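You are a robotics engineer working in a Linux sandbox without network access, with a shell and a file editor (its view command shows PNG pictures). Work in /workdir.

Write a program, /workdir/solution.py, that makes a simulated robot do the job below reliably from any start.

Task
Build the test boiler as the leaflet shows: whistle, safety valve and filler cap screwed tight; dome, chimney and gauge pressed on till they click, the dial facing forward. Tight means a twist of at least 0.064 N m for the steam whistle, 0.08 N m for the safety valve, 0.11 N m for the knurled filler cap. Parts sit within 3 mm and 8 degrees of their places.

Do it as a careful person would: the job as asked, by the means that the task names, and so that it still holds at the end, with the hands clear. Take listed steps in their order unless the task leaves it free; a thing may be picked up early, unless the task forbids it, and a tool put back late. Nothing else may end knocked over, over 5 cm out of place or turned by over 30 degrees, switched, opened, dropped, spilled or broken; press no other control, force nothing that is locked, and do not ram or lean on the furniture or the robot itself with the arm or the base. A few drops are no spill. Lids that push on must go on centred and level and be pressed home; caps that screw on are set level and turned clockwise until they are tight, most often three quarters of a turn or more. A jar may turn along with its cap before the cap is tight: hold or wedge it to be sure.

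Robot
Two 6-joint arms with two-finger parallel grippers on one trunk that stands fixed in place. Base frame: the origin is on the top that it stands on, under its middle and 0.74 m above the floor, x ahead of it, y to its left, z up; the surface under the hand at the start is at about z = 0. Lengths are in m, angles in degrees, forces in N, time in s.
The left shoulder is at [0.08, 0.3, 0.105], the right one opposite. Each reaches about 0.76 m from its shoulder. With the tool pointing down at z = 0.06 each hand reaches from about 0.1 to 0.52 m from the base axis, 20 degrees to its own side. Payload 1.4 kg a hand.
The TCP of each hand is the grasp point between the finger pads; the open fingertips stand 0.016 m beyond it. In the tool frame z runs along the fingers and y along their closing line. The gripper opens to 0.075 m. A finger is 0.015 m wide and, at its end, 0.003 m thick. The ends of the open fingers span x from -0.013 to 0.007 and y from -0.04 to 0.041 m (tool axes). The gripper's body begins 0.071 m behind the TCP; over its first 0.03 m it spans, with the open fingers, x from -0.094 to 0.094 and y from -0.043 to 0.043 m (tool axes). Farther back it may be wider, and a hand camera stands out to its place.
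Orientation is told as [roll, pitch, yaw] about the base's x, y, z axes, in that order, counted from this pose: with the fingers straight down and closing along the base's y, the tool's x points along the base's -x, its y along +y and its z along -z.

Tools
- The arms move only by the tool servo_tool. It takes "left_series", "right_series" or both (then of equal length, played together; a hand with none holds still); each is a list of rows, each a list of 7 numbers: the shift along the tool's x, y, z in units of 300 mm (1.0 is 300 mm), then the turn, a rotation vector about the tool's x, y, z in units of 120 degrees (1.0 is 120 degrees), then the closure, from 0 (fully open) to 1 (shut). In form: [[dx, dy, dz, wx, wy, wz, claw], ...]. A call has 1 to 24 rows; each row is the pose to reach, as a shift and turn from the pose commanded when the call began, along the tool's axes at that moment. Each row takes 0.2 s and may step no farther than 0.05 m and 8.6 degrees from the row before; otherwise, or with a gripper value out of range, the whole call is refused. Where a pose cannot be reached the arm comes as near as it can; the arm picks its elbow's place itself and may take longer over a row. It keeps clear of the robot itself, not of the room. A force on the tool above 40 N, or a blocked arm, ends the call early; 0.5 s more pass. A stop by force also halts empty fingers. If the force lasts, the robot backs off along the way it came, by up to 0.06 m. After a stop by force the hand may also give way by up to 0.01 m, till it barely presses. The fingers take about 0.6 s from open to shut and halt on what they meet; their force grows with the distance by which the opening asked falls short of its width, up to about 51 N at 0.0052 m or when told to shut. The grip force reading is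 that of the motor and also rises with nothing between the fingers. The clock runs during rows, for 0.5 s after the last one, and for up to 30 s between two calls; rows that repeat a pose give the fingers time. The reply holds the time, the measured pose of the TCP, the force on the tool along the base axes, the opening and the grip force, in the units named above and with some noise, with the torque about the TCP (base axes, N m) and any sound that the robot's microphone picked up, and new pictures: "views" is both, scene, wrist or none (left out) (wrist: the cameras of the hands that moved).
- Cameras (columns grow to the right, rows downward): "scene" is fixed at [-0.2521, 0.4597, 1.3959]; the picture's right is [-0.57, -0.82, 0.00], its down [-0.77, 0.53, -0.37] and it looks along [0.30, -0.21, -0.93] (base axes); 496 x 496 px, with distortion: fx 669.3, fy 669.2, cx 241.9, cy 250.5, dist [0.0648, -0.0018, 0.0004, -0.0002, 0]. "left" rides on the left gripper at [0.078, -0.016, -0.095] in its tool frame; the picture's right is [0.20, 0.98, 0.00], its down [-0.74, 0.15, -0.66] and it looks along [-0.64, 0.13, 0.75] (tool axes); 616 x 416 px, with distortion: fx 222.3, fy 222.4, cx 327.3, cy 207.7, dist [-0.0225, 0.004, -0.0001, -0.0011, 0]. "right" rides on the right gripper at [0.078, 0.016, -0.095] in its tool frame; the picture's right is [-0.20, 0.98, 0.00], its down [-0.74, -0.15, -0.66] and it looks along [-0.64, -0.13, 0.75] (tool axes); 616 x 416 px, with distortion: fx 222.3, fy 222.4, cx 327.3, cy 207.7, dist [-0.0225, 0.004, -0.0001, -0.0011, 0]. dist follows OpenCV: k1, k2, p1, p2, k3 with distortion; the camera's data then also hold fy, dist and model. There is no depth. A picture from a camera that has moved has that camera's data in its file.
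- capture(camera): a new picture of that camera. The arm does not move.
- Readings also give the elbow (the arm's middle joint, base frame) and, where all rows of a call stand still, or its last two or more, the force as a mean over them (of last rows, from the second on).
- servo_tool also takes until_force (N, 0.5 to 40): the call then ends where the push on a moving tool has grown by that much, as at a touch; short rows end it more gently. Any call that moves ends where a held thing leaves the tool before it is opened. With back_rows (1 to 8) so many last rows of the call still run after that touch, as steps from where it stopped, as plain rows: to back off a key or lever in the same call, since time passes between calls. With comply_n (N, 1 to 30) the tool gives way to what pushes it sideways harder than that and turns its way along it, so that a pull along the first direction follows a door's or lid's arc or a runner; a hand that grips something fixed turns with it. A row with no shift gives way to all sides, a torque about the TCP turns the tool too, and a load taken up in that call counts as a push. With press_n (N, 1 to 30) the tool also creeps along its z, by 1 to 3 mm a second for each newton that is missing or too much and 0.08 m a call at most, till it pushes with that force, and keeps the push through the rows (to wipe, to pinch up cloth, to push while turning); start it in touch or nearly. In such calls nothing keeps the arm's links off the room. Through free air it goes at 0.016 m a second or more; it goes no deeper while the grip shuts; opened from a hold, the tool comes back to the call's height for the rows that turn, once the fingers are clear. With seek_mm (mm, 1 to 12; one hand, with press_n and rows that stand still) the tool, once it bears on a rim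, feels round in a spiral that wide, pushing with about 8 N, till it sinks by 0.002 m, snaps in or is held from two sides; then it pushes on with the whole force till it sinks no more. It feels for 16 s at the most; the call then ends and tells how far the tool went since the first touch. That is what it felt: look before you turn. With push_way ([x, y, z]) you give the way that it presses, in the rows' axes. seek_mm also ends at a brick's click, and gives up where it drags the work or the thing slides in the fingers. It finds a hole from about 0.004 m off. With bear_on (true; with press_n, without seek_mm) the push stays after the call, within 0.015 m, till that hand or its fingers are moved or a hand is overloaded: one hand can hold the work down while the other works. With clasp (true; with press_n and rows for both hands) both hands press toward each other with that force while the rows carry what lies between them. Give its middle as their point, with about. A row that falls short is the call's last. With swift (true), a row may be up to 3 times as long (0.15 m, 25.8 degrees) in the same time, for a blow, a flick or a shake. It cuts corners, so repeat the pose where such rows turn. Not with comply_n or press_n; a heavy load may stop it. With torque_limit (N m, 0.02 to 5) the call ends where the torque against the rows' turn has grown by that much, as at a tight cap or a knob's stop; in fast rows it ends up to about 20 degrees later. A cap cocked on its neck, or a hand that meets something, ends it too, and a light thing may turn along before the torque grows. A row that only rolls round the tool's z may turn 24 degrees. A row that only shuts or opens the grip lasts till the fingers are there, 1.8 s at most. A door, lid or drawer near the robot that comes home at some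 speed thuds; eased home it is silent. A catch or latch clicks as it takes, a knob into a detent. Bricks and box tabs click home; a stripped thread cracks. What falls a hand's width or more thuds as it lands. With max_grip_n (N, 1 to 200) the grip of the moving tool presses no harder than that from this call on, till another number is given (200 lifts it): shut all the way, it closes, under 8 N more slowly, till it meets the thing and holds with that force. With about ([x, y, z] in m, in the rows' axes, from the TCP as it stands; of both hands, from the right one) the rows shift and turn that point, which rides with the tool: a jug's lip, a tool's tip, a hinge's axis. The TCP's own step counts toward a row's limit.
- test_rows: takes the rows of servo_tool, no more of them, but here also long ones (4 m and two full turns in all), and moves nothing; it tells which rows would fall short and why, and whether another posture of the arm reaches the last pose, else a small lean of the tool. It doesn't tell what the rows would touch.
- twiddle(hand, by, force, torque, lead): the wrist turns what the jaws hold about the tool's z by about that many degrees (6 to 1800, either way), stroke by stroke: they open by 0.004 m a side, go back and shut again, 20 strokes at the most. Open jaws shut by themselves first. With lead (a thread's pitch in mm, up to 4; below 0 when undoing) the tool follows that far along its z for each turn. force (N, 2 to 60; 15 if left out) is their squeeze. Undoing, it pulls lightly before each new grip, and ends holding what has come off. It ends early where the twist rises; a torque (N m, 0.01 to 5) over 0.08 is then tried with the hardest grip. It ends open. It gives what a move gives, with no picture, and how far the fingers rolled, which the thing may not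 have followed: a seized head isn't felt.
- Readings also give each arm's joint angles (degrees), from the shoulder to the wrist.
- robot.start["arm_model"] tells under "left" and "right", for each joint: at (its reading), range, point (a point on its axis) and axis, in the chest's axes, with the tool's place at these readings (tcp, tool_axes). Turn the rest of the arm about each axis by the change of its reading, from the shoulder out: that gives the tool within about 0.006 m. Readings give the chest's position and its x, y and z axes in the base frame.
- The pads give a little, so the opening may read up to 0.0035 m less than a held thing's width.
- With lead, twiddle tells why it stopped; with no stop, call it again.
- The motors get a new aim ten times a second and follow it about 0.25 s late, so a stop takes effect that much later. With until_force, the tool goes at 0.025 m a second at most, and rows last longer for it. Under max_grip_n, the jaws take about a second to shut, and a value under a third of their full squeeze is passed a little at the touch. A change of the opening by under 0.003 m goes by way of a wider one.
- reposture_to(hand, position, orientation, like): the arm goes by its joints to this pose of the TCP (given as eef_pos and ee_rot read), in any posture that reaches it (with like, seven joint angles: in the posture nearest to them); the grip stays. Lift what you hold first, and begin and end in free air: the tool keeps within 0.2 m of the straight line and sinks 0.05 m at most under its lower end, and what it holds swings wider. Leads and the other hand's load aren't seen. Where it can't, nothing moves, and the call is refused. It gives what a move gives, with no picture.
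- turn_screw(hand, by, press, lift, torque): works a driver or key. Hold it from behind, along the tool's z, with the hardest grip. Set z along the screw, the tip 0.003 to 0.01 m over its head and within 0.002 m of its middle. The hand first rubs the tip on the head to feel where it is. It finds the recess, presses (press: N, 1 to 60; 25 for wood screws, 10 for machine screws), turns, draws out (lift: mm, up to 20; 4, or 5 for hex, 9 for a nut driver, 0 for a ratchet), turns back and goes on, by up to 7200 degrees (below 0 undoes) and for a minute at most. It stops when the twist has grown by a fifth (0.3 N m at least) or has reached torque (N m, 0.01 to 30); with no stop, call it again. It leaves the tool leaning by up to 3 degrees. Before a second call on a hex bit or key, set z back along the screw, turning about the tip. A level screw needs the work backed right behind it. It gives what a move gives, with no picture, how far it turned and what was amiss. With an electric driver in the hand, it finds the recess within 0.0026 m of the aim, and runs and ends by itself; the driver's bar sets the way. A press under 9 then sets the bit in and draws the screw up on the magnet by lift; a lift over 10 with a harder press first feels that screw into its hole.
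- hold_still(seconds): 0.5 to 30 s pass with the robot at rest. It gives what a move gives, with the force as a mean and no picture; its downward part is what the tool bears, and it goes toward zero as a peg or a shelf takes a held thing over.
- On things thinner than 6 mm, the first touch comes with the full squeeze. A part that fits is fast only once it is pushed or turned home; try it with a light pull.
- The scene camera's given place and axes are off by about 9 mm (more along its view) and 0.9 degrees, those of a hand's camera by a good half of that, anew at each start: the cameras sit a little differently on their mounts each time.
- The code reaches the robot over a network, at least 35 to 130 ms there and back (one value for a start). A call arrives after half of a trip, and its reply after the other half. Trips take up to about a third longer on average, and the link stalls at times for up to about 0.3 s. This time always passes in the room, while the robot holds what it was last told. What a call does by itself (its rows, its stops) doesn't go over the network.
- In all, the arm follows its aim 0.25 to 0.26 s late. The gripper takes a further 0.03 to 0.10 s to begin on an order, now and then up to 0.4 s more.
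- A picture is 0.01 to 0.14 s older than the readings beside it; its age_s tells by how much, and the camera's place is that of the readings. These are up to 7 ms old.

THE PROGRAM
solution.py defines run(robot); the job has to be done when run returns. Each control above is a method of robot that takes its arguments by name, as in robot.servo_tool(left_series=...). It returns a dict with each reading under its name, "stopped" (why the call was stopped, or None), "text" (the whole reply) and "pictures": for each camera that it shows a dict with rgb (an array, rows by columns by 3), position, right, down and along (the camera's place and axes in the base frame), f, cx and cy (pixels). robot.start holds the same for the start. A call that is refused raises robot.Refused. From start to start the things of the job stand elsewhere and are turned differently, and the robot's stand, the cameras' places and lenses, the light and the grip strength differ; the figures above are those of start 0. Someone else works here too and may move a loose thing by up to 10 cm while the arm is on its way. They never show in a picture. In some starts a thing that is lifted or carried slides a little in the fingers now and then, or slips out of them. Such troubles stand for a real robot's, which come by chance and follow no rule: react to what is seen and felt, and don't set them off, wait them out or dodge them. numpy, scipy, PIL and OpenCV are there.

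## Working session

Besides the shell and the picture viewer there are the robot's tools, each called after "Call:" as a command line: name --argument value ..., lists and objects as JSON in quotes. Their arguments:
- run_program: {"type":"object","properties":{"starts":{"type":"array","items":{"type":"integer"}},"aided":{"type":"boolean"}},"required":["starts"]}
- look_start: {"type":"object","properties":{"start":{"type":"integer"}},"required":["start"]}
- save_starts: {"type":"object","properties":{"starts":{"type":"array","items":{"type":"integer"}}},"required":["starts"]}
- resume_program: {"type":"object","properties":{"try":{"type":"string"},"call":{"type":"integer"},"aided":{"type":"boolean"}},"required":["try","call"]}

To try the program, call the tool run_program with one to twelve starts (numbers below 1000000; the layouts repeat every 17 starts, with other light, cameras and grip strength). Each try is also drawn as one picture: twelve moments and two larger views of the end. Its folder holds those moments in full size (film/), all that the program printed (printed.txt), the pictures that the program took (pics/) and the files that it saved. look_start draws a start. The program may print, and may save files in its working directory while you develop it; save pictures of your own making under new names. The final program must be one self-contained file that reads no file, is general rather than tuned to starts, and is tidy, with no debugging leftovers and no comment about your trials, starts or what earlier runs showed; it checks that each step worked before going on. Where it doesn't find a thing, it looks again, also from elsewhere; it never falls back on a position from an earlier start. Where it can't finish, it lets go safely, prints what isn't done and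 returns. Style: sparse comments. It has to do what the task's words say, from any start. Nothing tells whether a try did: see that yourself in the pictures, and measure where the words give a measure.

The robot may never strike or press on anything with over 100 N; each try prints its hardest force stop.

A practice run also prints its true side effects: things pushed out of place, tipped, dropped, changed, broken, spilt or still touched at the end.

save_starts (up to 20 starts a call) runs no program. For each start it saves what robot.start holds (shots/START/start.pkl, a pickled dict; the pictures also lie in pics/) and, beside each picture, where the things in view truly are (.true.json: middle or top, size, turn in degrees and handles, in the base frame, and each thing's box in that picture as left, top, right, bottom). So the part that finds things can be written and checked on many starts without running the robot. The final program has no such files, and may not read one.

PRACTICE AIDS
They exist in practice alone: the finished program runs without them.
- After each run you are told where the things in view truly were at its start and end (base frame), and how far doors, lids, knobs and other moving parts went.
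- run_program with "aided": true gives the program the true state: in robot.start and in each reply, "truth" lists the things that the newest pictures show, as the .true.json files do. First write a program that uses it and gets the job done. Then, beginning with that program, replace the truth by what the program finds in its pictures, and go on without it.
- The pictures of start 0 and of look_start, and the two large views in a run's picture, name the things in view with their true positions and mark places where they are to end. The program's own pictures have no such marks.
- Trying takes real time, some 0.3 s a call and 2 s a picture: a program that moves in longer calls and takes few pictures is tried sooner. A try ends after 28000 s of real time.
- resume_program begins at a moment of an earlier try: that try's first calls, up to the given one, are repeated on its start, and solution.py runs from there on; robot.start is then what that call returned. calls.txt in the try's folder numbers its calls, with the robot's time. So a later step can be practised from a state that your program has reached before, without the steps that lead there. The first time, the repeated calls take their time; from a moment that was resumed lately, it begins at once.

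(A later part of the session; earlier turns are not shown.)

```bash
cd /workdir && ls && wc -l src/* dev/* && cat build.sh && cat src/a_shapes.py
```

```text
build.sh
dev
pics
runs
shots
solution.py
src
start0
tools_tab.py
v
   230 src/a_shapes.py
   175 src/b_vision.py
    97 src/c_world.py
   273 src/d_arm.py
   103 src/e_space.py
   111 src/f_parts.py
    11 dev/an.py
    23 dev/ba1.py
    72 dev/base0.py
     1 dev/br_fit.pkl
    22 dev/dry.py
    15 dev/e1.py
    19 dev/e2.py
    26 dev/e3.py
    23 dev/e4.py
     4 dev/ed.py
    98 dev/err0.pkl
    23 dev/f1.py
     9 dev/f2.py
    17 dev/f3.py
    15 dev/f4.py
    11 dev/f5.py
    31 dev/f6.py
    20 dev/f7.py
    27 dev/f8.py
    29 dev/f9.py
    30 dev/fb_fit.pkl
    26 dev/fing_fit.pkl
    82 dev/fitlib.py
    12 dev/g1.py
    16 dev/g2.py
    26 dev/g3.py
    28 dev/g4.py
    14 dev/g5.py
    44 dev/harness.py
    18 dev/mont.py
    38 dev/parts_fit.pkl
    13 dev/plot.py
     9 dev/reach.py
    48 dev/sfit.py
    11 dev/t1.py
    17 dev/t2.py
    10 dev/t3.py
    13 dev/t4.py
   177 dev/vis0.py
    16 dev/x1.py
    18 dev/x2.py
    23 dev/x3.py
    16 dev/x4.py
    20 dev/xlib.py
  2210 total
#!/bin/bash
# usage: build.sh [dev tail files...]
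cd /workdir; cat src/[a-z]_*.py "$@" > solution.py; python3 -m py_compile solution.py; rm -rf __pycache__
"""Builds the test boiler: burner, barrel, three screwed and three pressed fittings.

Known shapes are fitted to the edges in the hand cameras' pictures. One Kalman filter holds the places of all
things together with the errors of the arms, and the joints' friction is fed forward for fine moves.
"""
import cv2
import numpy as np
from scipy.spatial.transform import Rotation

MM = 1e-3
DEG = np.pi / 180
EYE = np.eye(4)
DOWN = np.diag([-1., 1., -1., 1.])


class Trouble(Exception):
    pass


# ---------------------------------------------------------------- poses

def pose(R, p=(0, 0, 0)):
    T = np.eye(4)
    T[:3, :3], T[:3, 3] = R, p
    return T


def twist(v):
    return pose(cv2.Rodrigues(np.array(v[3:], float))[0], v[:3])


def untwist(T):
    return np.r_[T[:3, 3], Rotation.from_matrix(T[:3, :3]).as_rotvec()]


def shift(x=0., y=0., z=0.):
    return pose(np.eye(3), (x, y, z))


def turn(x=0., y=0., z=0.):
    return twist([0, 0, 0, x, y, z])


def inv(T):
    return pose(T[:3, :3].T, -T[:3, :3].T @ T[:3, 3])


def apply(T, X):
    return np.asarray(X) @ T[:3, :3].T + T[:3, 3]


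def between(A, B):
    return untwist(inv(A) @ B)


def adjoint(T):
    R = T[:3, :3]
    return np.block([[R, np.cross(T[:3, 3], R.T).T], [np.zeros((3, 3)), R]])


def heading(T):
    return np.arctan2(-T[0, 1], T[1, 1])


def wrap(angle, period=2 * np.pi):
    return (angle + period / 2) % period - period / 2


def norm(v):
    return np.linalg.norm(v, axis=-1)


def unit(v):
    return v / np.maximum(norm(v), 1e-12)[..., None]


def spread(shifts, turns):
    """Six standard deviations from millimetres and degrees."""
    return np.r_[np.broadcast_to(shifts, 3) * MM, np.broadcast_to(turns, 3) * DEG]


# ---------------------------------------------------------------- shapes, in millimetres

def box(stuff, xs, ys, zs):
    ring = np.array([[xs[i], ys[j]] for i, j in ((0, 0), (1, 0), (1, 1), (0, 1))], float)
    return (stuff, *(np.c_[ring, [z] * 4] for z in zs))


def cone(stuff, radii, ends, at=(0, 0), axis=2, sides=24):
    a = np.arange(sides) * 2 * np.pi / sides
    ring = np.c_[np.cos(a), np.sin(a)] * (1 + 3.3 / sides ** 2 if sides > 6 else 1)
    rings = (np.c_[ring * r + at, [h] * sides] for r, h in zip(np.broadcast_to(radii, 2), ends))
    return (stuff, *(np.roll(r, axis + 1, 1) for r in rings))


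def nut(flats, height):
    return cone('brass', flats / np.sqrt(3), (0, height), sides=6)


class Shape:
    """A union of convex prisms, with points sampled along their edges."""

    def __init__(self, solids, counts=None):
        parts, self.counts = [], []
        for k, (_, a, b) in enumerate(solids):
            n, a, b = len(a), a * MM, b * MM
            a1, b1, i = np.roll(a, -1, 0), np.roll(b, -1, 0), np.arange(n)
            normals = unit(np.vstack([np.cross(b1 - a, b - a1), np.cross(a, a1).sum(0), np.cross(b, b1).sum(0)]))
            on = np.vstack([(a + a1 + b + b1) / 4, a.mean(0), b.mean(0)])
            normals *= np.sign(((on - on[-2:].mean(0)) * normals).sum(1))[:, None]
            start, run = np.vstack([a, b, a]), np.vstack([a1 - a, b1 - b, b - a])
            count = counts[k] if counts else np.maximum(1, np.round(norm(run) / MM)).astype(int)
            self.counts.append(count)
            e = np.repeat(np.arange(3 * n), count)
            step = run[e] / count[e, None]
            place = np.arange(len(e)) - (np.cumsum(count) - count)[e] + .5
            faces = np.c_[np.r_[i, i, i], np.r_[[n] * n, [n + 1] * n, (i - 1) % n]]
            parts.append((normals, (normals * on).sum(1), start[e] + step * place[:, None], step, normals[faces[e]]))
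        self.normals, self.offsets, self.points, self.steps, self.flanks = map(np.concatenate, zip(*parts))
        sizes = [len(p[0]) for p in parts]
        self.first = np.cumsum(sizes) - sizes
        self.stuff = np.repeat([STUFFS.index(s[0]) for s in solids], sizes)
        self.sharp = (self.flanks[:, 0] * self.flanks[:, 1]).sum(1) < .85
        self.bounds = np.array([self.points.min(0) - MM, self.points.max(0) + MM])

    def cast(self, eye, rays):
        """Depth and face at which each ray enters the shape; depth 9 for a miss."""
        depth, face = np.full(len(rays), 9.), np.zeros(len(rays), int)
        slabs = (self.bounds - eye)[:, None] / (rays + 1e-12)
        near = slabs.min(0).max(1) < slabs.max(0).min(1)
        if near.any():
            slope = (rays[near] @ self.normals.T + 1e-12).astype(np.float32)
            t = (self.offsets - self.normals @ eye).astype(np.float32) / slope
            entries = np.where(slope < 0, t, np.float32(-9))
            enter = np.maximum.reduceat(entries, self.first, 1)
            leave = np.minimum.reduceat(np.where(slope > 0, t, np.float32(9)), self.first, 1)
            enter[(enter > leave) | (enter < 0)] = 9
            depth[near] = least = enter.min(1)
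            face[near] = (entries == least[:, None]).argmax(1)
        return depth, face

    def distance(self, points):
        """Lower bound of the distance of each point from the shape."""
        return np.maximum.reduceat(points @ self.normals.T - self.offsets, self.first, 1).min(1)


# Brightness, redness and yellowness of each material.
LOOKS = dict(black=(.75, 0, 0), wood=(1.15, .45, .1), table=(1.65, .17, .22), tray=(1.75, .02, .05),
             copper=(1.3, .55, .3), brass=(1.45, .2, .55), steel=(1.5, .02, .03), red=(1.2, 1., .05),
             white=(1.9, .02, .04), finger=(.9, .03, .03))
STUFFS = list(LOOKS)
COLOURS = np.array(list(LOOKS.values()))

WORKS_X, POST_AT, PLATE_Z, CRADLE_Z = -10.4, (119., -30.2), 12., 36.
BUSH_Z, STUD_Z, COLLAR_Z = 68.5, 76., 52.
STUDS = dict(chimney=(-87., 8., 14.), whistle=(-45., 2.6, 9.2), dome=(0., 10.5, 14.8), valve=(45., 3.9, 9.2),
             cap=(87., 4.8, 9.2))


def coarse(stuff, a, b):
    """The same solid with eight sides at most, grown to hold it."""
    if len(a) < 16:
        return stuff, a, b
    return (stuff, *(ring.mean(0) + 1.07 * (ring[::len(ring) // 8] - ring.mean(0)) for ring in (a, b)))


def skin(solids, pitch):
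    """Points spread over the sides of the solids, in metres."""
    points = []
    for _, a, b in solids:
        for t in np.linspace(0, 1, int(norm(b - a).max() / pitch) + 2):
            ring = a + t * (b - a)
            for p, q in zip(ring, np.roll(ring, -1, 0)):
                points += list(np.linspace(p, q, int(norm(q - p) / pitch) + 1, endpoint=False))
    return np.array(points) * MM


def firebox_solids():
    solids = [box('wood', (-135, 135), (-52, 52), (0, PLATE_Z))]
    for s in (-1, 1):
        for xs, ys, zs in (((53, 89.6), (-26, 26), (PLATE_Z, CRADLE_Z)), ((86.6, 89.6), (-26, 26), (CRADLE_Z, 42.8)),
                           ((53, 89.6), (23, 26), (CRADLE_Z, 42.8)), ((53, 89.6), (-26, -23), (CRADLE_Z, 42.8)),
                           ((-53, 53), (16, 26), (PLATE_Z, 16.6)), ((28, 31), (-16, 16), (PLATE_Z, 16.6))):
            solids.append(box('black', WORKS_X + s * np.array(xs), s * np.array(ys), zs))
    return solids + [cone('brass', 9, (PLATE_Z, 15.5), POST_AT), cone('copper', 3.2, (15.5, 47), POST_AT, sides=16),
                     cone('brass', 8, (47, COLLAR_Z), POST_AT), cone('brass', 3.55, (COLLAR_Z, 58.7), POST_AT),
                     cone('brass', (3.55, 2.3), (58.7, 60), POST_AT)]


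def barrel_solids():
    shell = [('copper', 28.1, (-63.6, 105.5)), ('black', 28, (-105, -67.6))]
    shell += [('brass', 28.5, (x, x + 4)) for x in (-67.6, -24.7, 20.1, 64.9)]
    solids = [cone(*ring, at=(0, 36.8), axis=0, sides=40) for ring in shell]
    solids.append(box('black', (-86, 86), (-21.8, 21.8), (0, 17)))
    for name, (x, r, bush) in STUDS.items():
        stud = 'copper' if r > 6 else 'brass'
        solids += [cone('black' if name == 'chimney' else 'brass', bush, (57, BUSH_Z), (x, 0)),
                   cone(stud, r, (BUSH_Z, STUD_Z - 1), (x, 0)), cone(stud, (r, r - 1), (STUD_Z - 1, STUD_Z), (x, 0))]
    return solids


def finger_solids(gap):
    sections = ((16, 5.4, -5.7, 0, 3), (-10.9, 6.2, -28.5, .6, 7), (-53.9, 6.3, -67.3, 3.5, 24.5))
    solids = []
    for s in (-1, 1):
        rings = [box('', (back, front), (s * (gap / 2 + inner), s * (gap / 2 + outer)), (z,))[1]
                 for z, front, back, inner, outer in sections]
        solids += [('finger', a, b) for a, b in zip(rings, rings[1:])]
    return solids


SOLIDS = dict(
    firebox=firebox_solids(),
    barrel=barrel_solids(),
    burner=[box('brass', (-27, 27), (-15, 15), (0, 15.3)), box('white', (-25.5, 25.5), (-13.3, 13.3), (15.3, 16)),
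            *(cone('black', .7, (16, 16.02), (5 * i, 5 * j - 7.5), sides=8) for i in range(-4, 5) for j in range(4))],
    whistle=[nut(14, 10.2), cone('brass', 3, (10.2, 14.5), sides=12), cone('steel', 5.95, (14.5, 35.8)),
             cone('steel', (5.95, 3), (35.8, 39))],
    valve=[nut(15.6, 10.7), cone('brass', 7.2, (10.7, 16.2)), cone('black', 4.8, (16.2, 28), sides=12),
           cone('red', 7, (28, 32))],
    cap=[nut(18.3, 9.6), cone('brass', 10.7, (9.6, 19))],
    dome=[cone('brass', 14.8, (0, 17.4)), cone('brass', (14.8, 13.1), (17.4, 22.5)), cone('brass', (13.1, 7), (22.5, 28))],
    chimney=[cone('black', 13.9, (0, .9)), cone('black', (13.9, 10.8), (.9, 3.9)), cone('black', 10.8, (3.9, 64)),
             cone('copper', (11.1, 13.9), (64, 72)), cone('black', 8, (72, 72.02))],
    gauge=[nut(15.5, 10.2), cone('brass', 3, (10.2, 15), sides=12), cone('brass', 15.4, (-6.5, 5.4), (29.4, 0), axis=1),
           cone('white', 14.6, (-6.7, -6.5), (29.4, 0), axis=1)])
SHAPES = {name: Shape(solids) for name, solids in SOLIDS.items()}
HULLS = {name: Shape([coarse(*s) for s in solids if norm(s[2] - s[1]).max() > .5]) for name, solids in SOLIDS.items()}
```

```bash
cd /workdir && cat src/b_vision.py src/c_world.py
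```

```text
# ---------------------------------------------------------------- pictures

class Picture:
    def __init__(self, shot):
        self.rgb = shot['rgb']
        self.size = np.array(self.rgb.shape[1::-1])
        self.focal = np.array([shot['f'], shot.get('fy', shot['f'])])
        self.centre = np.array([shot['cx'], shot['cy']])
        self.lens = np.array(shot.get('dist', np.zeros(5)), float)
        axes = np.array([shot['right'], shot['down'], shot['along']]).T
        self.given = pose(Rotation.from_matrix(axes).as_matrix(), shot['position'])
        r, g, b = np.moveaxis(self.rgb.astype(np.float32) / 255, 2, 0)
        self.look = np.dstack([2 * np.sqrt(.3 * r + .59 * g + .11 * b + .02),
                               2 * (r - g) / (r + g + .15), 1.2 * (g - b) / (g + b + .15)])
        self.hidden = np.zeros(self.rgb.shape[:2], bool)
        self.slopes = {}

    def project(self, X):
        x, y = np.moveaxis(np.clip(X[..., :2] / np.maximum(X[..., 2:], 1e-3), -2.5, 2.5), -1, 0)
        k1, k2, p1, p2, k3 = self.lens
        r2 = x * x + y * y
        g = 1 + r2 * (k1 + r2 * (k2 + r2 * k3))
        return np.stack([x * g + 2 * p1 * x * y + p2 * (r2 + 2 * x * x),
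                         y * g + 2 * p2 * x * y + p1 * (r2 + 2 * y * y)], -1) * self.focal + self.centre

    def rays(self, pixels):
        u = cv2.undistortPoints((np.reshape(pixels, (-1, 1, 2)) - self.centre) / self.focal, np.eye(3), self.lens)
        return unit(np.c_[u[:, 0], np.ones(len(u))])

    def shows(self, pixels):
        u = np.clip(pixels.round().astype(int), 0, self.size - 1)
        return ((u > 2) & (u < self.size - 3)).all(-1) & ~self.hidden[u[..., 1], u[..., 0]]

    def sample(self, pixels):
        return cv2.remap(self.look, pixels.astype(np.float32), None, cv2.INTER_LINEAR, borderMode=cv2.BORDER_REPLICATE)

    def gradients(self, blur):
        """Blurred unit gradients of the three channels, and their direction regardless of sign."""
        if blur not in self.slopes:
            smooth = cv2.GaussianBlur(self.look, (0, 0), .8)
            gx, gy = (cv2.Sobel(smooth, cv2.CV_32F, dx, 1 - dx) / 8 for dx in (1, 0))
            size = np.sqrt((gx ** 2 + gy ** 2).sum(2, keepdims=True) + .04 ** 2)
            gx, gy = gx / size, gy / size
            g = np.dstack([gx, gy, (gx ** 2 - gy ** 2).sum(2), 2 * (gx * gy).sum(2)])
            g[self.hidden] = 0
            g = cv2.GaussianBlur(g, (0, 0), blur) * np.float32(np.hypot(1, blur / 1.5))
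            g[[0, -1]] = g[:, [0, -1]] = 0
            self.slopes[blur] = g
        return self.slopes[blur]


class Outline:
    """The edges that a shape at T (in the camera's frame) shows, with other shapes around it."""

    def __init__(self, picture, shape, T, others=(), ground='table'):
        self.picture, self.T = picture, T
        facing = ((inv(T)[:3, 3] - shape.points)[:, None] * shape.flanks).sum(2) > 0
        i = np.flatnonzero((facing[:, 0] ^ facing[:, 1]) | (facing[:, 0] & shape.sharp))
        X = apply(T, shape.points[i])
        pixels = picture.project(X)
        along = picture.project(apply(T, shape.points[i] + shape.steps[i])) - pixels
        keep = (X[:, 2] > .015) & picture.shows(pixels) & (i * .618034 % 1 < norm(along) / 1.5)
        i, X, pixels, across = i[keep], X[keep], pixels[keep], unit(along[keep, ::-1] * [1, -1])
        n = len(i)
        depth, stuff, normal = np.full(3 * n, 9.), np.full(3 * n, STUFFS.index(ground)), np.zeros((3 * n, 3))
        if n:
            rays = np.vstack([unit(X), picture.rays(pixels - .6 * across), picture.rays(pixels + .6 * across)])
            for other, at in [(shape, T), *others]:
                d, face = other.cast(inv(at)[:3, 3], rays @ at[:3, :3])
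                near = d < depth
                depth[near], stuff[near] = d[near], other.stuff[face[near]]
                normal[near] = other.normals[face[near]] @ at[:3, :3].T
        depth, stuff, normal = depth.reshape(3, n), stuff.reshape(3, n), normal.reshape(3, n, 3)
        keep = (stuff[1] != stuff[2]) | ((normal[1] * normal[2]).sum(1) < .85) | (abs(depth[1] - depth[2]) > .008)
        keep &= depth[0] > norm(X) - .4 * MM
        self.index, self.pixels, self.across = i[keep], pixels[keep], across[keep]
        self.points = shape.points[self.index]
        change = COLOURS[stuff[2, keep]] - COLOURS[stuff[1, keep]]
        self.change, self.contrast = unit(change), np.clip(norm(change) / .5, .2, 1)

    def __len__(self):
        return len(self.index)

    def flow(self):
        """Pixel motion of each edge point for the six motions of the shape."""
        moved = [self.picture.project(apply(self.T @ twist(e * 1e-5), self.points)) for e in np.eye(6)]
        return (np.stack(moved, 2) - self.pixels[..., None]) / 1e-5

    def peaks(self, reach):
        """Offsets and weights of the picture's strongest edges across each edge point."""
        s = np.arange(-reach - .5, reach + .51, .5)
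        line = self.pixels[:, None] + s[:, None] * self.across[:, None]
        aside = self.across[:, None, ::-1] * [.8, -.8]
        look = sum(self.picture.sample(line + k * aside) for k in (-1, 0, 1)) / 3
        slope = look[:, 2:] - look[:, :-2]
        size = norm(slope)
        agrees = np.clip(.35 + (slope * self.change[:, None]).sum(2) / (size + 1e-6), .03, 1)
        agrees = np.where(self.change.any(1)[:, None], agrees, .7)
        a, b, c = size[:, :-2], size[:, 1:-1], size[:, 2:]
        weight = ((b >= a) & (b > c)) * agrees[:, 1:-1] * b ** 2 / (b ** 2 + .09 ** 2)
        offset = s[2:-2] + .5 * np.clip((a - c) / (2 * (a - 2 * b + c) - 1e-9), -.5, .5)
        best = np.argsort(-weight, 1)[:, :6]
        return np.take_along_axis(offset, best, 1), np.take_along_axis(weight, best, 1)

    def rate(self, pixels, pick, blur):
        """How well the picked edge points match the picture when moved to each row of pixels."""
        n, d = self.across[pick], self.change[pick]
        wanted = np.c_[.6 * d * n[:, :1], .6 * d * n[:, 1:], .4 * (n[:, 0] ** 2 - n[:, 1] ** 2), .8 * n[:, 0] * n[:, 1]]
        u = np.clip(pixels + .5, 0, self.picture.size - 1).astype(int)
        found = self.picture.gradients(blur)[u[..., 1], u[..., 0]]
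        return found.reshape(len(u), -1) @ wanted.astype(np.float32).ravel() / len(pick)

    def some(self, count):
        return np.unique(np.linspace(0, len(self) - 1, count).astype(int))


def pull(offsets, weights, moved, width):
    near = weights * np.exp(-.5 * ((offsets - moved[:, None]) / width) ** 2)
    total = near.sum(1)
    return (near * offsets).sum(1) / (total + 1e-9), np.minimum(total, 1)


class Fit:
    """Moves a shape from `start` onto the picture's edges, under a prior around `expected`."""

    def __init__(self, draw, start, expected, cov, widths):
        self.T, self.score, self.count, self.merit = start, 0., 0, -np.inf
        prior = np.linalg.inv(cov)
        for width in widths:
            edges = draw(self.T)
            if len(edges) < 12:
                self.score = 0.
                return
            offsets, weights = edges.peaks(int(2 * width + 2))
            J = np.einsum('nij,ni->nj', edges.flow(), edges.across)
            away, x = between(expected, self.T), np.zeros(6)
            for k in range(6):
                target, hit = pull(offsets, weights, J @ x, width * (1 - .06 * k))
                trust = hit / (hit + .15) * .15 / min(width, 1.5) ** 2
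                self.info = J.T @ (J * trust[:, None])
                x = np.linalg.solve(self.info + prior, J.T @ (trust * target) - prior @ away)
            self.T, self.score, self.count = self.T @ twist(x), np.average(hit, weights=edges.contrast), len(edges)
        self.surprise = np.sqrt((away + x) @ prior @ (away + x))
        self.merit = self.score - .004 * self.surprise ** 2


def track(draw, expected, cov):
    """Searches the likely poses along the directions that show most, then refines the best of them."""
    edges = draw(expected)
    if len(edges) < 12:
        return Fit(draw, expected, expected, cov, [1])
    pick, root = edges.some(120), np.linalg.cholesky(cov)
    flow = edges.flow()[pick] @ root
    power, ways = np.linalg.eigh(np.einsum('nij,nik->jk', flow, flow) / len(pick))
    reach = 3 * np.sqrt(np.maximum(power, 0))
    if reach[-1] < 2.5:
        return Fit(draw, expected, expected, cov, (1.2, .8))
    pitch = 1.5
    while np.prod(2 * np.round(reach / pitch) + 1) > 20000:
        pitch *= 1.2
    axes = [np.linspace(-3, 3, 2 * n + 1) if n else [0.] for n in np.round(reach / pitch).astype(int)]
    z = np.stack(np.meshgrid(*axes, indexing='ij'), -1).reshape(-1, 6) @ ways.T
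    z = z[norm(z) < 4.2]
    blur, moves = max(1., round(pitch * .6)), flow.reshape(-1, 6).T
    rates = np.concatenate([edges.rate(edges.pixels[pick] + (part @ moves).reshape(len(part), -1, 2), pick, blur)
                            for part in np.array_split(z, len(z) // 2000 + 1)]) - .003 * norm(z) ** 2
    widths = [w for w in (5, 3.2, 2) if w < 1.2 * pitch] + [1.4, 1., .8]
    fits, top = [], rates.max()
    while len(fits) < 3 and rates.max() >= top - .2 * abs(top):
        best = z[rates.argmax()]
        fits.append(Fit(draw, expected @ twist(root @ best), expected, cov, widths))
        rates[norm((z - best) @ ways * reach / 3) < 2 * pitch] = -9
    return max(fits, key=lambda fit: fit.merit)


# ---------------------------------------------------------------- what is known

class Thing:
    """A rigid thing whose pose is held relative to a parent: an arm, another thing, or the room."""

    def __init__(self, world, name, T, doubt, parent=None, ground='table'):
        self.world, self.name, self.shape, self.hull = world, name, SHAPES.get(name), HULLS.get(name)
        self.local, self.parent, self.ground = T, parent, ground
        self.slot = world.enter(self, doubt)

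    @property
    def pose(self):
        return self.parent.pose @ self.local if self.parent else self.local

    def jacobian(self):
        A = adjoint(inv(self.local)) @ self.parent.jacobian() if self.parent else np.zeros((6, len(self.world.cov)))
        A[:, self.slot] += np.eye(6)
        return A

    def nudge(self, error):
        self.local = self.local @ twist(error)

    def loosen(self, doubt, frame=EYE):
        """Adds doubt, given along the axes of a frame that rides on the thing."""
        G = adjoint(frame) * doubt
        self.world.cov[self.slot, self.slot] += G @ G.T

    def forget(self, T, doubt, parent=None):
        self.local, self.parent = T, parent
        self.world.cov[self.slot] = self.world.cov[:, self.slot] = 0
        self.loosen(doubt)

    def attach(self, parent):
        self.local, A = self.world.relation(parent, self)
        F = np.eye(len(self.world.cov))
        F[self.slot] = A
        self.world.cov, self.parent = F @ self.world.cov @ F.T, parent


class World:
    def __init__(self):
        self.cov, self.members, self.things = np.zeros((0, 0)), [], {}

    def enter(self, member, doubt):
        n = len(self.cov)
        self.cov = np.pad(self.cov, (0, len(doubt)))
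        self.cov[n:, n:] = np.diag(np.square(doubt))
        self.members.append(member)
        return slice(n, len(self.cov))

    @staticmethod
    def relation(frame, thing):
        """Pose of a thing in another's frame (None: the room), and how it depends on the filter's errors."""
        if frame is None:
            return thing.pose, thing.jacobian()
        T = inv(frame.pose) @ thing.pose
        return T, thing.jacobian() - adjoint(inv(T)) @ frame.jacobian()

    def nudge(self, error):
        for member in self.members:
            member.nudge(error[member.slot])

    def measure(self, A, residual, noise):
        gain = self.cov @ A.T @ np.linalg.inv(A @ self.cov @ A.T + np.diag(np.square(noise)))
        self.nudge(gain @ residual)
        self.shrink(gain @ A @ self.cov)

    def shrink(self, amount):
        self.cov = self.cov - (amount + amount.T) / 2

    def assume(self, frame, thing, T, noise, point=EYE):
        """Takes in that a point of the thing lies at T in the frame; infinite noise leaves that freedom alone."""
        now, A = self.relation(frame, thing)
        known = np.isfinite(noise)
        self.measure((adjoint(inv(point)) @ A)[known], between(now @ point, T)[known], noise[known])

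    def spot(self, picture, camera, thing, extras=(), least=.4):
        """Fits a thing in a picture and takes the fit in if it is good."""
        T, A = self.relation(camera, thing)
        view = inv(camera.pose)
        others = [(t.shape, view @ t.pose) for t in self.things.values() if t is not thing] + list(extras)
        middle = shift(*thing.shape.bounds.mean(0))
        ray = unit(inv(T @ middle)[:3, 3]) * .5 * MM * (1 + .04 / norm(np.ptp(thing.shape.bounds, axis=0)))
        floor = adjoint(middle) @ np.c_[np.diag(spread(.12, .08)), np.r_[ray, 0, 0, 0]]
        cov = A @ self.cov @ A.T + floor @ floor.T
        fit = track(lambda at: Outline(picture, thing.shape, at, others, thing.ground), T, cov)
        fit.good = fit.score > least and fit.surprise < 6
        if fit.good:
            link = self.cov @ A.T
            gain = link @ np.linalg.inv(cov)
            goal = T @ twist(A @ gain @ between(T, fit.T))
            self.nudge(gain @ between(T, fit.T))
            self.nudge(gain @ between(inv(camera.pose) @ thing.pose, goal))
            self.shrink(link @ fit.info @ np.linalg.inv(np.eye(6) + cov @ fit.info) @ link.T)
        return fit
```

```bash
cd /workdir && cat src/d_arm.py
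```

```text
# ---------------------------------------------------------------- arms

FULL_GAP = 75 * MM
DRAG = np.array([.55, .9, 1.1, 1.1, 1., .95]) * DEG
BACKLASH = .2 * DEG
# Doubts on: joint offsets, sag, backlash, two terms of eccentricity, the base, the tool and a local remainder.
ARM_DOUBT = np.r_[[.03] * 6, [.08] * 6, [.003] * 6, [.008] * 12, spread(9, .5), spread(5, 1), spread(.7, .18)]
LOCAL = slice(42, 48)


class Chain:
    def __init__(self, start, name):
        model, chest = start['arm_model'][name], np.array(start['chest position'])
        self.real = norm(np.array(model['axis'])) > .5
        self.zero, self.limits = (np.array(model[key])[self.real] * DEG for key in ('at', 'range'))
        self.points = np.array(model['point'])[self.real] + chest
        self.axes = unit(np.array(model['axis'])[self.real])
        self.tool = pose(Rotation.from_matrix(np.array(model['tool_axes']).T).as_matrix(), model['tcp'] + chest)

    def links(self, q):
        T, frames = EYE, []
        for point, axis, angle in zip(self.points, self.axes, q - self.zero):
            R = cv2.Rodrigues(axis * angle)[0]
            T = T @ pose(R, point - R @ point)
            frames.append(T)
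        return np.array(frames)

    def forward(self, q):
        """The tool's pose and its Jacobian along the tool's own axes."""
        frames = self.links(q)
        T = frames[-1] @ self.tool
        axes = np.einsum('nij,nj->ni', frames[:, :3, :3], self.axes)
        levers = T[:3, 3] - np.einsum('nij,nj->ni', frames[:, :3, :3], self.points) - frames[:, :3, 3]
        return T, np.c_[np.cross(axes, levers) @ T[:3, :3], axes @ T[:3, :3]].T

    def inverse(self, goal, q, margin=0.):
        """Joint angles near q that reach the goal, or None."""
        low, high = (self.limits + [margin, -margin]).T
        scale, last = np.array([1, 1, 1, .2, .2, .2]), np.inf
        for _ in range(40):
            T, J = self.forward(q)
            error, J = between(T, goal) * scale, J * scale[:, None]
            if norm(error) < 1e-5 and (low <= q).all() and (q <= high).all():
                return q
            if abs(norm(error) - last) < 1e-3 * norm(error):
                break
            last = norm(error)
            step = np.linalg.solve(J.T @ J + 1e-5 * np.eye(6), J.T @ error)
            q = np.clip(q + step * min(1, .4 / (abs(step).max() + 1e-12)), low, high)
        return None


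class Arm:
    """One arm with its hand and camera. `pose` is where the tool truly is, as far as the filter knows."""

    def __init__(self, robot, world, name):
        self.robot, self.world, self.name = robot, world, name
        self.chain = Chain(robot.start, name)
        self.errors = np.zeros(len(ARM_DOUBT))
        self.slot = world.enter(self, ARM_DOUBT)
        self.q = np.array(robot.start[name + '_joint angles'])[self.chain.real] * DEG
        self.slack, self.way, self.drag = np.zeros(6), np.zeros(6), DRAG.copy()
        self.drag_cov = np.tile(np.diag([.1, .2]) ** 2 * DEG ** 2, (6, 1, 1))
        self.load, self.picture = None, None
        self.read(robot.start)
        self.aim, self.opening = self.q.copy(), self.gap
        self.picture = Picture(robot.start['pictures'][name])
        self.camera = Thing(world, 'camera', inv(self.chain.forward(self.q)[0]) @ self.picture.given, spread(5, .35), self)
        foot = shift(*self.chain.points[0, :2])
        raised = (foot @ shift(r, 0, z) @ turn(y=-lean * DEG) @ DOWN
                  for r in (.15, .2, .27, .36) for z, lean in ((.1, 0), (.15, 0), (.19, 15), (.24, 30)))
        self.cruising = [q for q in map(self.posture, raised) if q is not None]

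    def read(self, reply):
        R = Rotation.from_euler('xyz', reply[self.name + '_ee_rot'], degrees=True).as_matrix()
        rough = np.array(reply[self.name + '_joint angles'])[self.chain.real] * DEG
        T, J = self.chain.forward(rough)
        weight = 1 / spread(.04, .04)
        miss = between(T, pose(R, reply[self.name + '_eef_pos']) @ DOWN)
        rows = np.vstack([J * weight[:, None], np.eye(6) / (.15 * DEG)])
        q = rough + np.linalg.lstsq(rows, np.r_[miss * weight, np.zeros(6)], rcond=None)[0]
        self.drift(norm(q - self.q))
        self.reply, self.q, self.gap = reply, q, reply[self.name + '_finger_gap']
        self.force = np.array(reply[self.name + '_wrist_force'])

    def drift(self, travel):
        """The local remainder of the arm's error fades as the joints move."""
        keep = np.exp(-travel / (50 * DEG))
        i = np.arange(self.slot.start, self.slot.stop)[LOCAL]
        self.errors[LOCAL] *= keep
        self.world.cov[i] *= keep
        self.world.cov[:, i] *= keep
        self.world.cov[i, i] += (1 - keep ** 2) * ARM_DOUBT[LOCAL] ** 2

    def nudge(self, error):
        self.errors += error

    def causes(self, q, slack):
        T, J = self.chain.forward(q)
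        up = T[2, :3]
        return np.array([np.ones(6), up @ J[:3] + np.cross([-.044, 0, -.15], up) @ J[3:], slack, np.sin(q), np.cos(q)])

    def bent(self, q, slack):
        T, J = self.chain.forward(q + (self.errors[:30].reshape(5, 6) * self.causes(q, slack)).sum(0))
        return twist(self.errors[30:36]) @ T @ twist(self.errors[36:42] + self.errors[LOCAL]), J

    @property
    def pose(self):
        return self.bent(self.q, self.slack)[0]

    def jacobian(self):
        T, J = self.bent(self.q, self.slack)
        A = np.zeros((6, len(self.world.cov)))
        A[:, self.slot] = np.hstack([*(J * c for c in self.causes(self.q, self.slack)), adjoint(inv(T)), np.eye(6), np.eye(6)])
        return A

    def solve(self, goal, q, slack=None, margin=1.8 * DEG):
        """Joint readings near q at which the tool truly is at the goal, or None."""
        for leeway in (-10 * DEG, -10 * DEG, margin):
            flaw = inv(self.bent(q, self.slack if slack is None else slack)[0]) @ self.chain.forward(q)[0]
            q = self.chain.inverse(goal @ flaw, q, leeway)
            if q is None:
                break
        return q

    def posture(self, goal):
        """Joint readings for a goal anywhere, or None."""
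        away = goal[:3, 3] + [-.044, 0, -.15] @ goal[:3, :3].T - self.chain.points[0]
        bearing = np.arctan2(away[1], away[0])
        q = np.array([-bearing, 10 * DEG, 110 * DEG, 60 * DEG, 90 * DEG, wrap(heading(goal) - bearing)])
        return self.solve(goal, q, np.zeros(6)) if abs(q[5]) < 135 * DEG and norm(away) < .62 else None

    def need(self, goal):
        q = self.solve(goal, self.q, np.zeros(6))
        if q is None:
            raise Trouble(f'the {self.name} arm cannot reach its goal')
        return q

    def line(self, goals, pace=1., q=None):
        """Joint path along straight lines through the goals, or None."""
        q = self.q if q is None else q
        here, path = self.bent(q, self.slack)[0], []
        for goal in goals:
            step = between(here, goal)
            count = int(max(norm(step[:3]) / .03, norm(step[3:]) / (6 * DEG)) / pace) + 1
            for k in range(1, count + 1):
                q = self.solve(here @ twist(step * k / count), q)
                if q is None:
                    return None
                path.append(q)
            here = goal
        return path

    def series(self, aims):
        origin, claw = self.chain.forward(self.aim)[0], float(np.clip(1 - self.opening / FULL_GAP, 0, 1))
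        rows = [between(origin, self.chain.forward(aim)[0]) / spread(300, 120) for aim in aims]
        return {self.name + '_series': [[*map(float, row), claw] for row in rows]}

    def allows(self, path):
        """Asks the robot whether it would follow the path without meeting itself."""
        pick = np.unique(np.linspace(0, len(path) - 1, 24).round().astype(int))
        return 'fall short:' not in self.robot.test_rows(**self.series([path[i] for i in pick]))['text']

    def send(self, aims, **options):
        """Plays joint aims as rows, cut into allowed steps and calls. True if all of them ran."""
        rows, waiting = [self.aim], [np.clip(aim, *(self.chain.limits + [.3 * DEG, -.3 * DEG]).T) for aim in aims]
        while waiting:
            step = between(self.chain.forward(rows[-1])[0], self.chain.forward(waiting[0])[0])
            if norm(step[:3]) < .048 and norm(step[3:]) < 8.3 * DEG:
                rows.append(waiting.pop(0))
            else:
                waiting.insert(0, (rows[-1] + waiting[0]) / 2)
        for k in range(1, len(rows), 24):
            self.read(self.robot.servo_tool(**self.series(rows[k:k + 24]), **options))
            self.aim = rows[k:k + 24][-1]
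            if self.reply['stopped'] or 'as far as the arm can' in self.reply['text']:
                self.lose_aim()
                return False
        return True

    def lose_aim(self):
        self.aim = self.q.copy()
        self.drag_cov[:, 0, :] = self.drag_cov[:, :, 0] = 0
        self.drag_cov[:, 0, 0] = self.drag ** 2

    def drive(self, path, rest=2, free=True, **options):
        """Follows a joint path, leading each joint by its friction; free moves also teach that friction."""
        q, slack, aims = self.q, self.slack, []
        lead, way = .6 * np.clip(self.aim - q, -self.drag, self.drag), np.zeros(6)
        for target in path:
            moving = abs(target - q) > .02 * DEG
            way = np.where(moving, np.sign(target - q), way)
            lead = np.where(moving, way * self.drag, lead)
            slack = np.clip(slack + (target - q) * moving / BACKLASH, -1, 1)
            q = np.where(moving, target, q)
            aims.append(q + lead)
        before = self.q
        done = self.send(aims + aims[-1:] * rest, **options)
        self.slack = np.clip(self.slack + (self.q - before) / BACKLASH, -1, 1) if len(path) == 1 or not done else slack
        if done and free:
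            self.learn(way, way != 0, norm(self.q - before), .25 * DEG)
        return done

    def learn(self, way, moved, travel, noise):
        """Updates each joint's friction, and the aim that the motors are taken to hold."""
        self.aim = self.aim.copy()
        for j, cov in enumerate(self.drag_cov):
            cov += np.eye(2) * (.025 * DEG + .002 * travel) ** 2
            if moved[j]:
                h = np.array([1, -way[j]])
                gain = cov @ h / (h @ cov @ h + noise ** 2)
                offset, more = gain * (self.q[j] - self.aim[j] + way[j] * self.drag[j])
                self.aim[j] += offset
                self.drag[j] = np.clip(self.drag[j] + more, .5 * DRAG[j], 2 * DRAG[j])
                cov -= np.outer(gain, h @ cov)

    def dither(self, q, size=1.7, free=True, **options):
        """Rocks the joints about q with a fading swing, which leaves them there in spite of their friction."""
        J = self.chain.forward(q)[1]
        sways = [np.array([1, a, b, c, d, 1]) * self.drag for a in (1, -1) for b in (1, -1) for c in (1, -1) for d in (1, -1)]
        sway = min(sways, key=lambda s: norm(J[:3] @ s))
        swings = np.repeat(np.linspace(size, .3, 11) * (-1) ** np.arange(11), 2)
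        done = self.send([q + swing * sway for swing in swings] + [q], **options)
        self.slack = np.zeros(6)
        if done and free:
            self.learn(np.zeros(6), np.ones(6), 0, .07 * DEG)
        return done

    def follow(self, path, **options):
        if path is None:
            raise Trouble(f'the {self.name} arm finds no way to its goal')
        last = path[-2] if len(path) > 1 else self.q
        if abs(path[-1] - last).max() > 1.5 * DEG:
            path = [*path[:-1], last + .8 * (path[-1] - last), path[-1]]
        return self.drive(path, **options)

    def move(self, *goals, pace=1., **options):
        return self.follow(self.line(goals, pace), **options)

    def miss(self, goal):
        error = between(self.pose, goal)
        return max(norm(error[:3]), norm(error[3:]) * .06)

    def settle(self, goal, within=.4 * MM, tries=3):
        if self.miss(goal) > 3 * MM:
            self.move(goal)
        for _ in range(tries):
            if self.miss(goal) < within:
                break
            self.dither(self.need(goal))

    def grip(self, opening, force=200):
        self.opening = opening
        return self.send([self.aim] * 3, max_grip_n=force)

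    def fingers(self):
        return Shape(finger_solids(self.gap / MM))

    def calibrate(self):
        """Finds the camera's place on the hand from the fingers in its picture."""
        self.picture.hidden[305:] = True
        fingers = Thing(self.world, 'fingers', EYE, spread(.1, .05), self)
        fingers.shape = self.fingers()
        return self.world.spot(self.picture, self.camera, fingers)

    def look(self, *things):
        """Takes a picture and fits these things in it, the largest first."""
        self.picture = Picture(self.robot.capture(camera=self.name)['pictures'][self.name])
        self.picture.hidden[305:] = True
        extras = [(self.fingers(), inv(self.camera.local))]
        return [self.world.spot(self.picture, self.camera, thing, extras) for thing in things]
```

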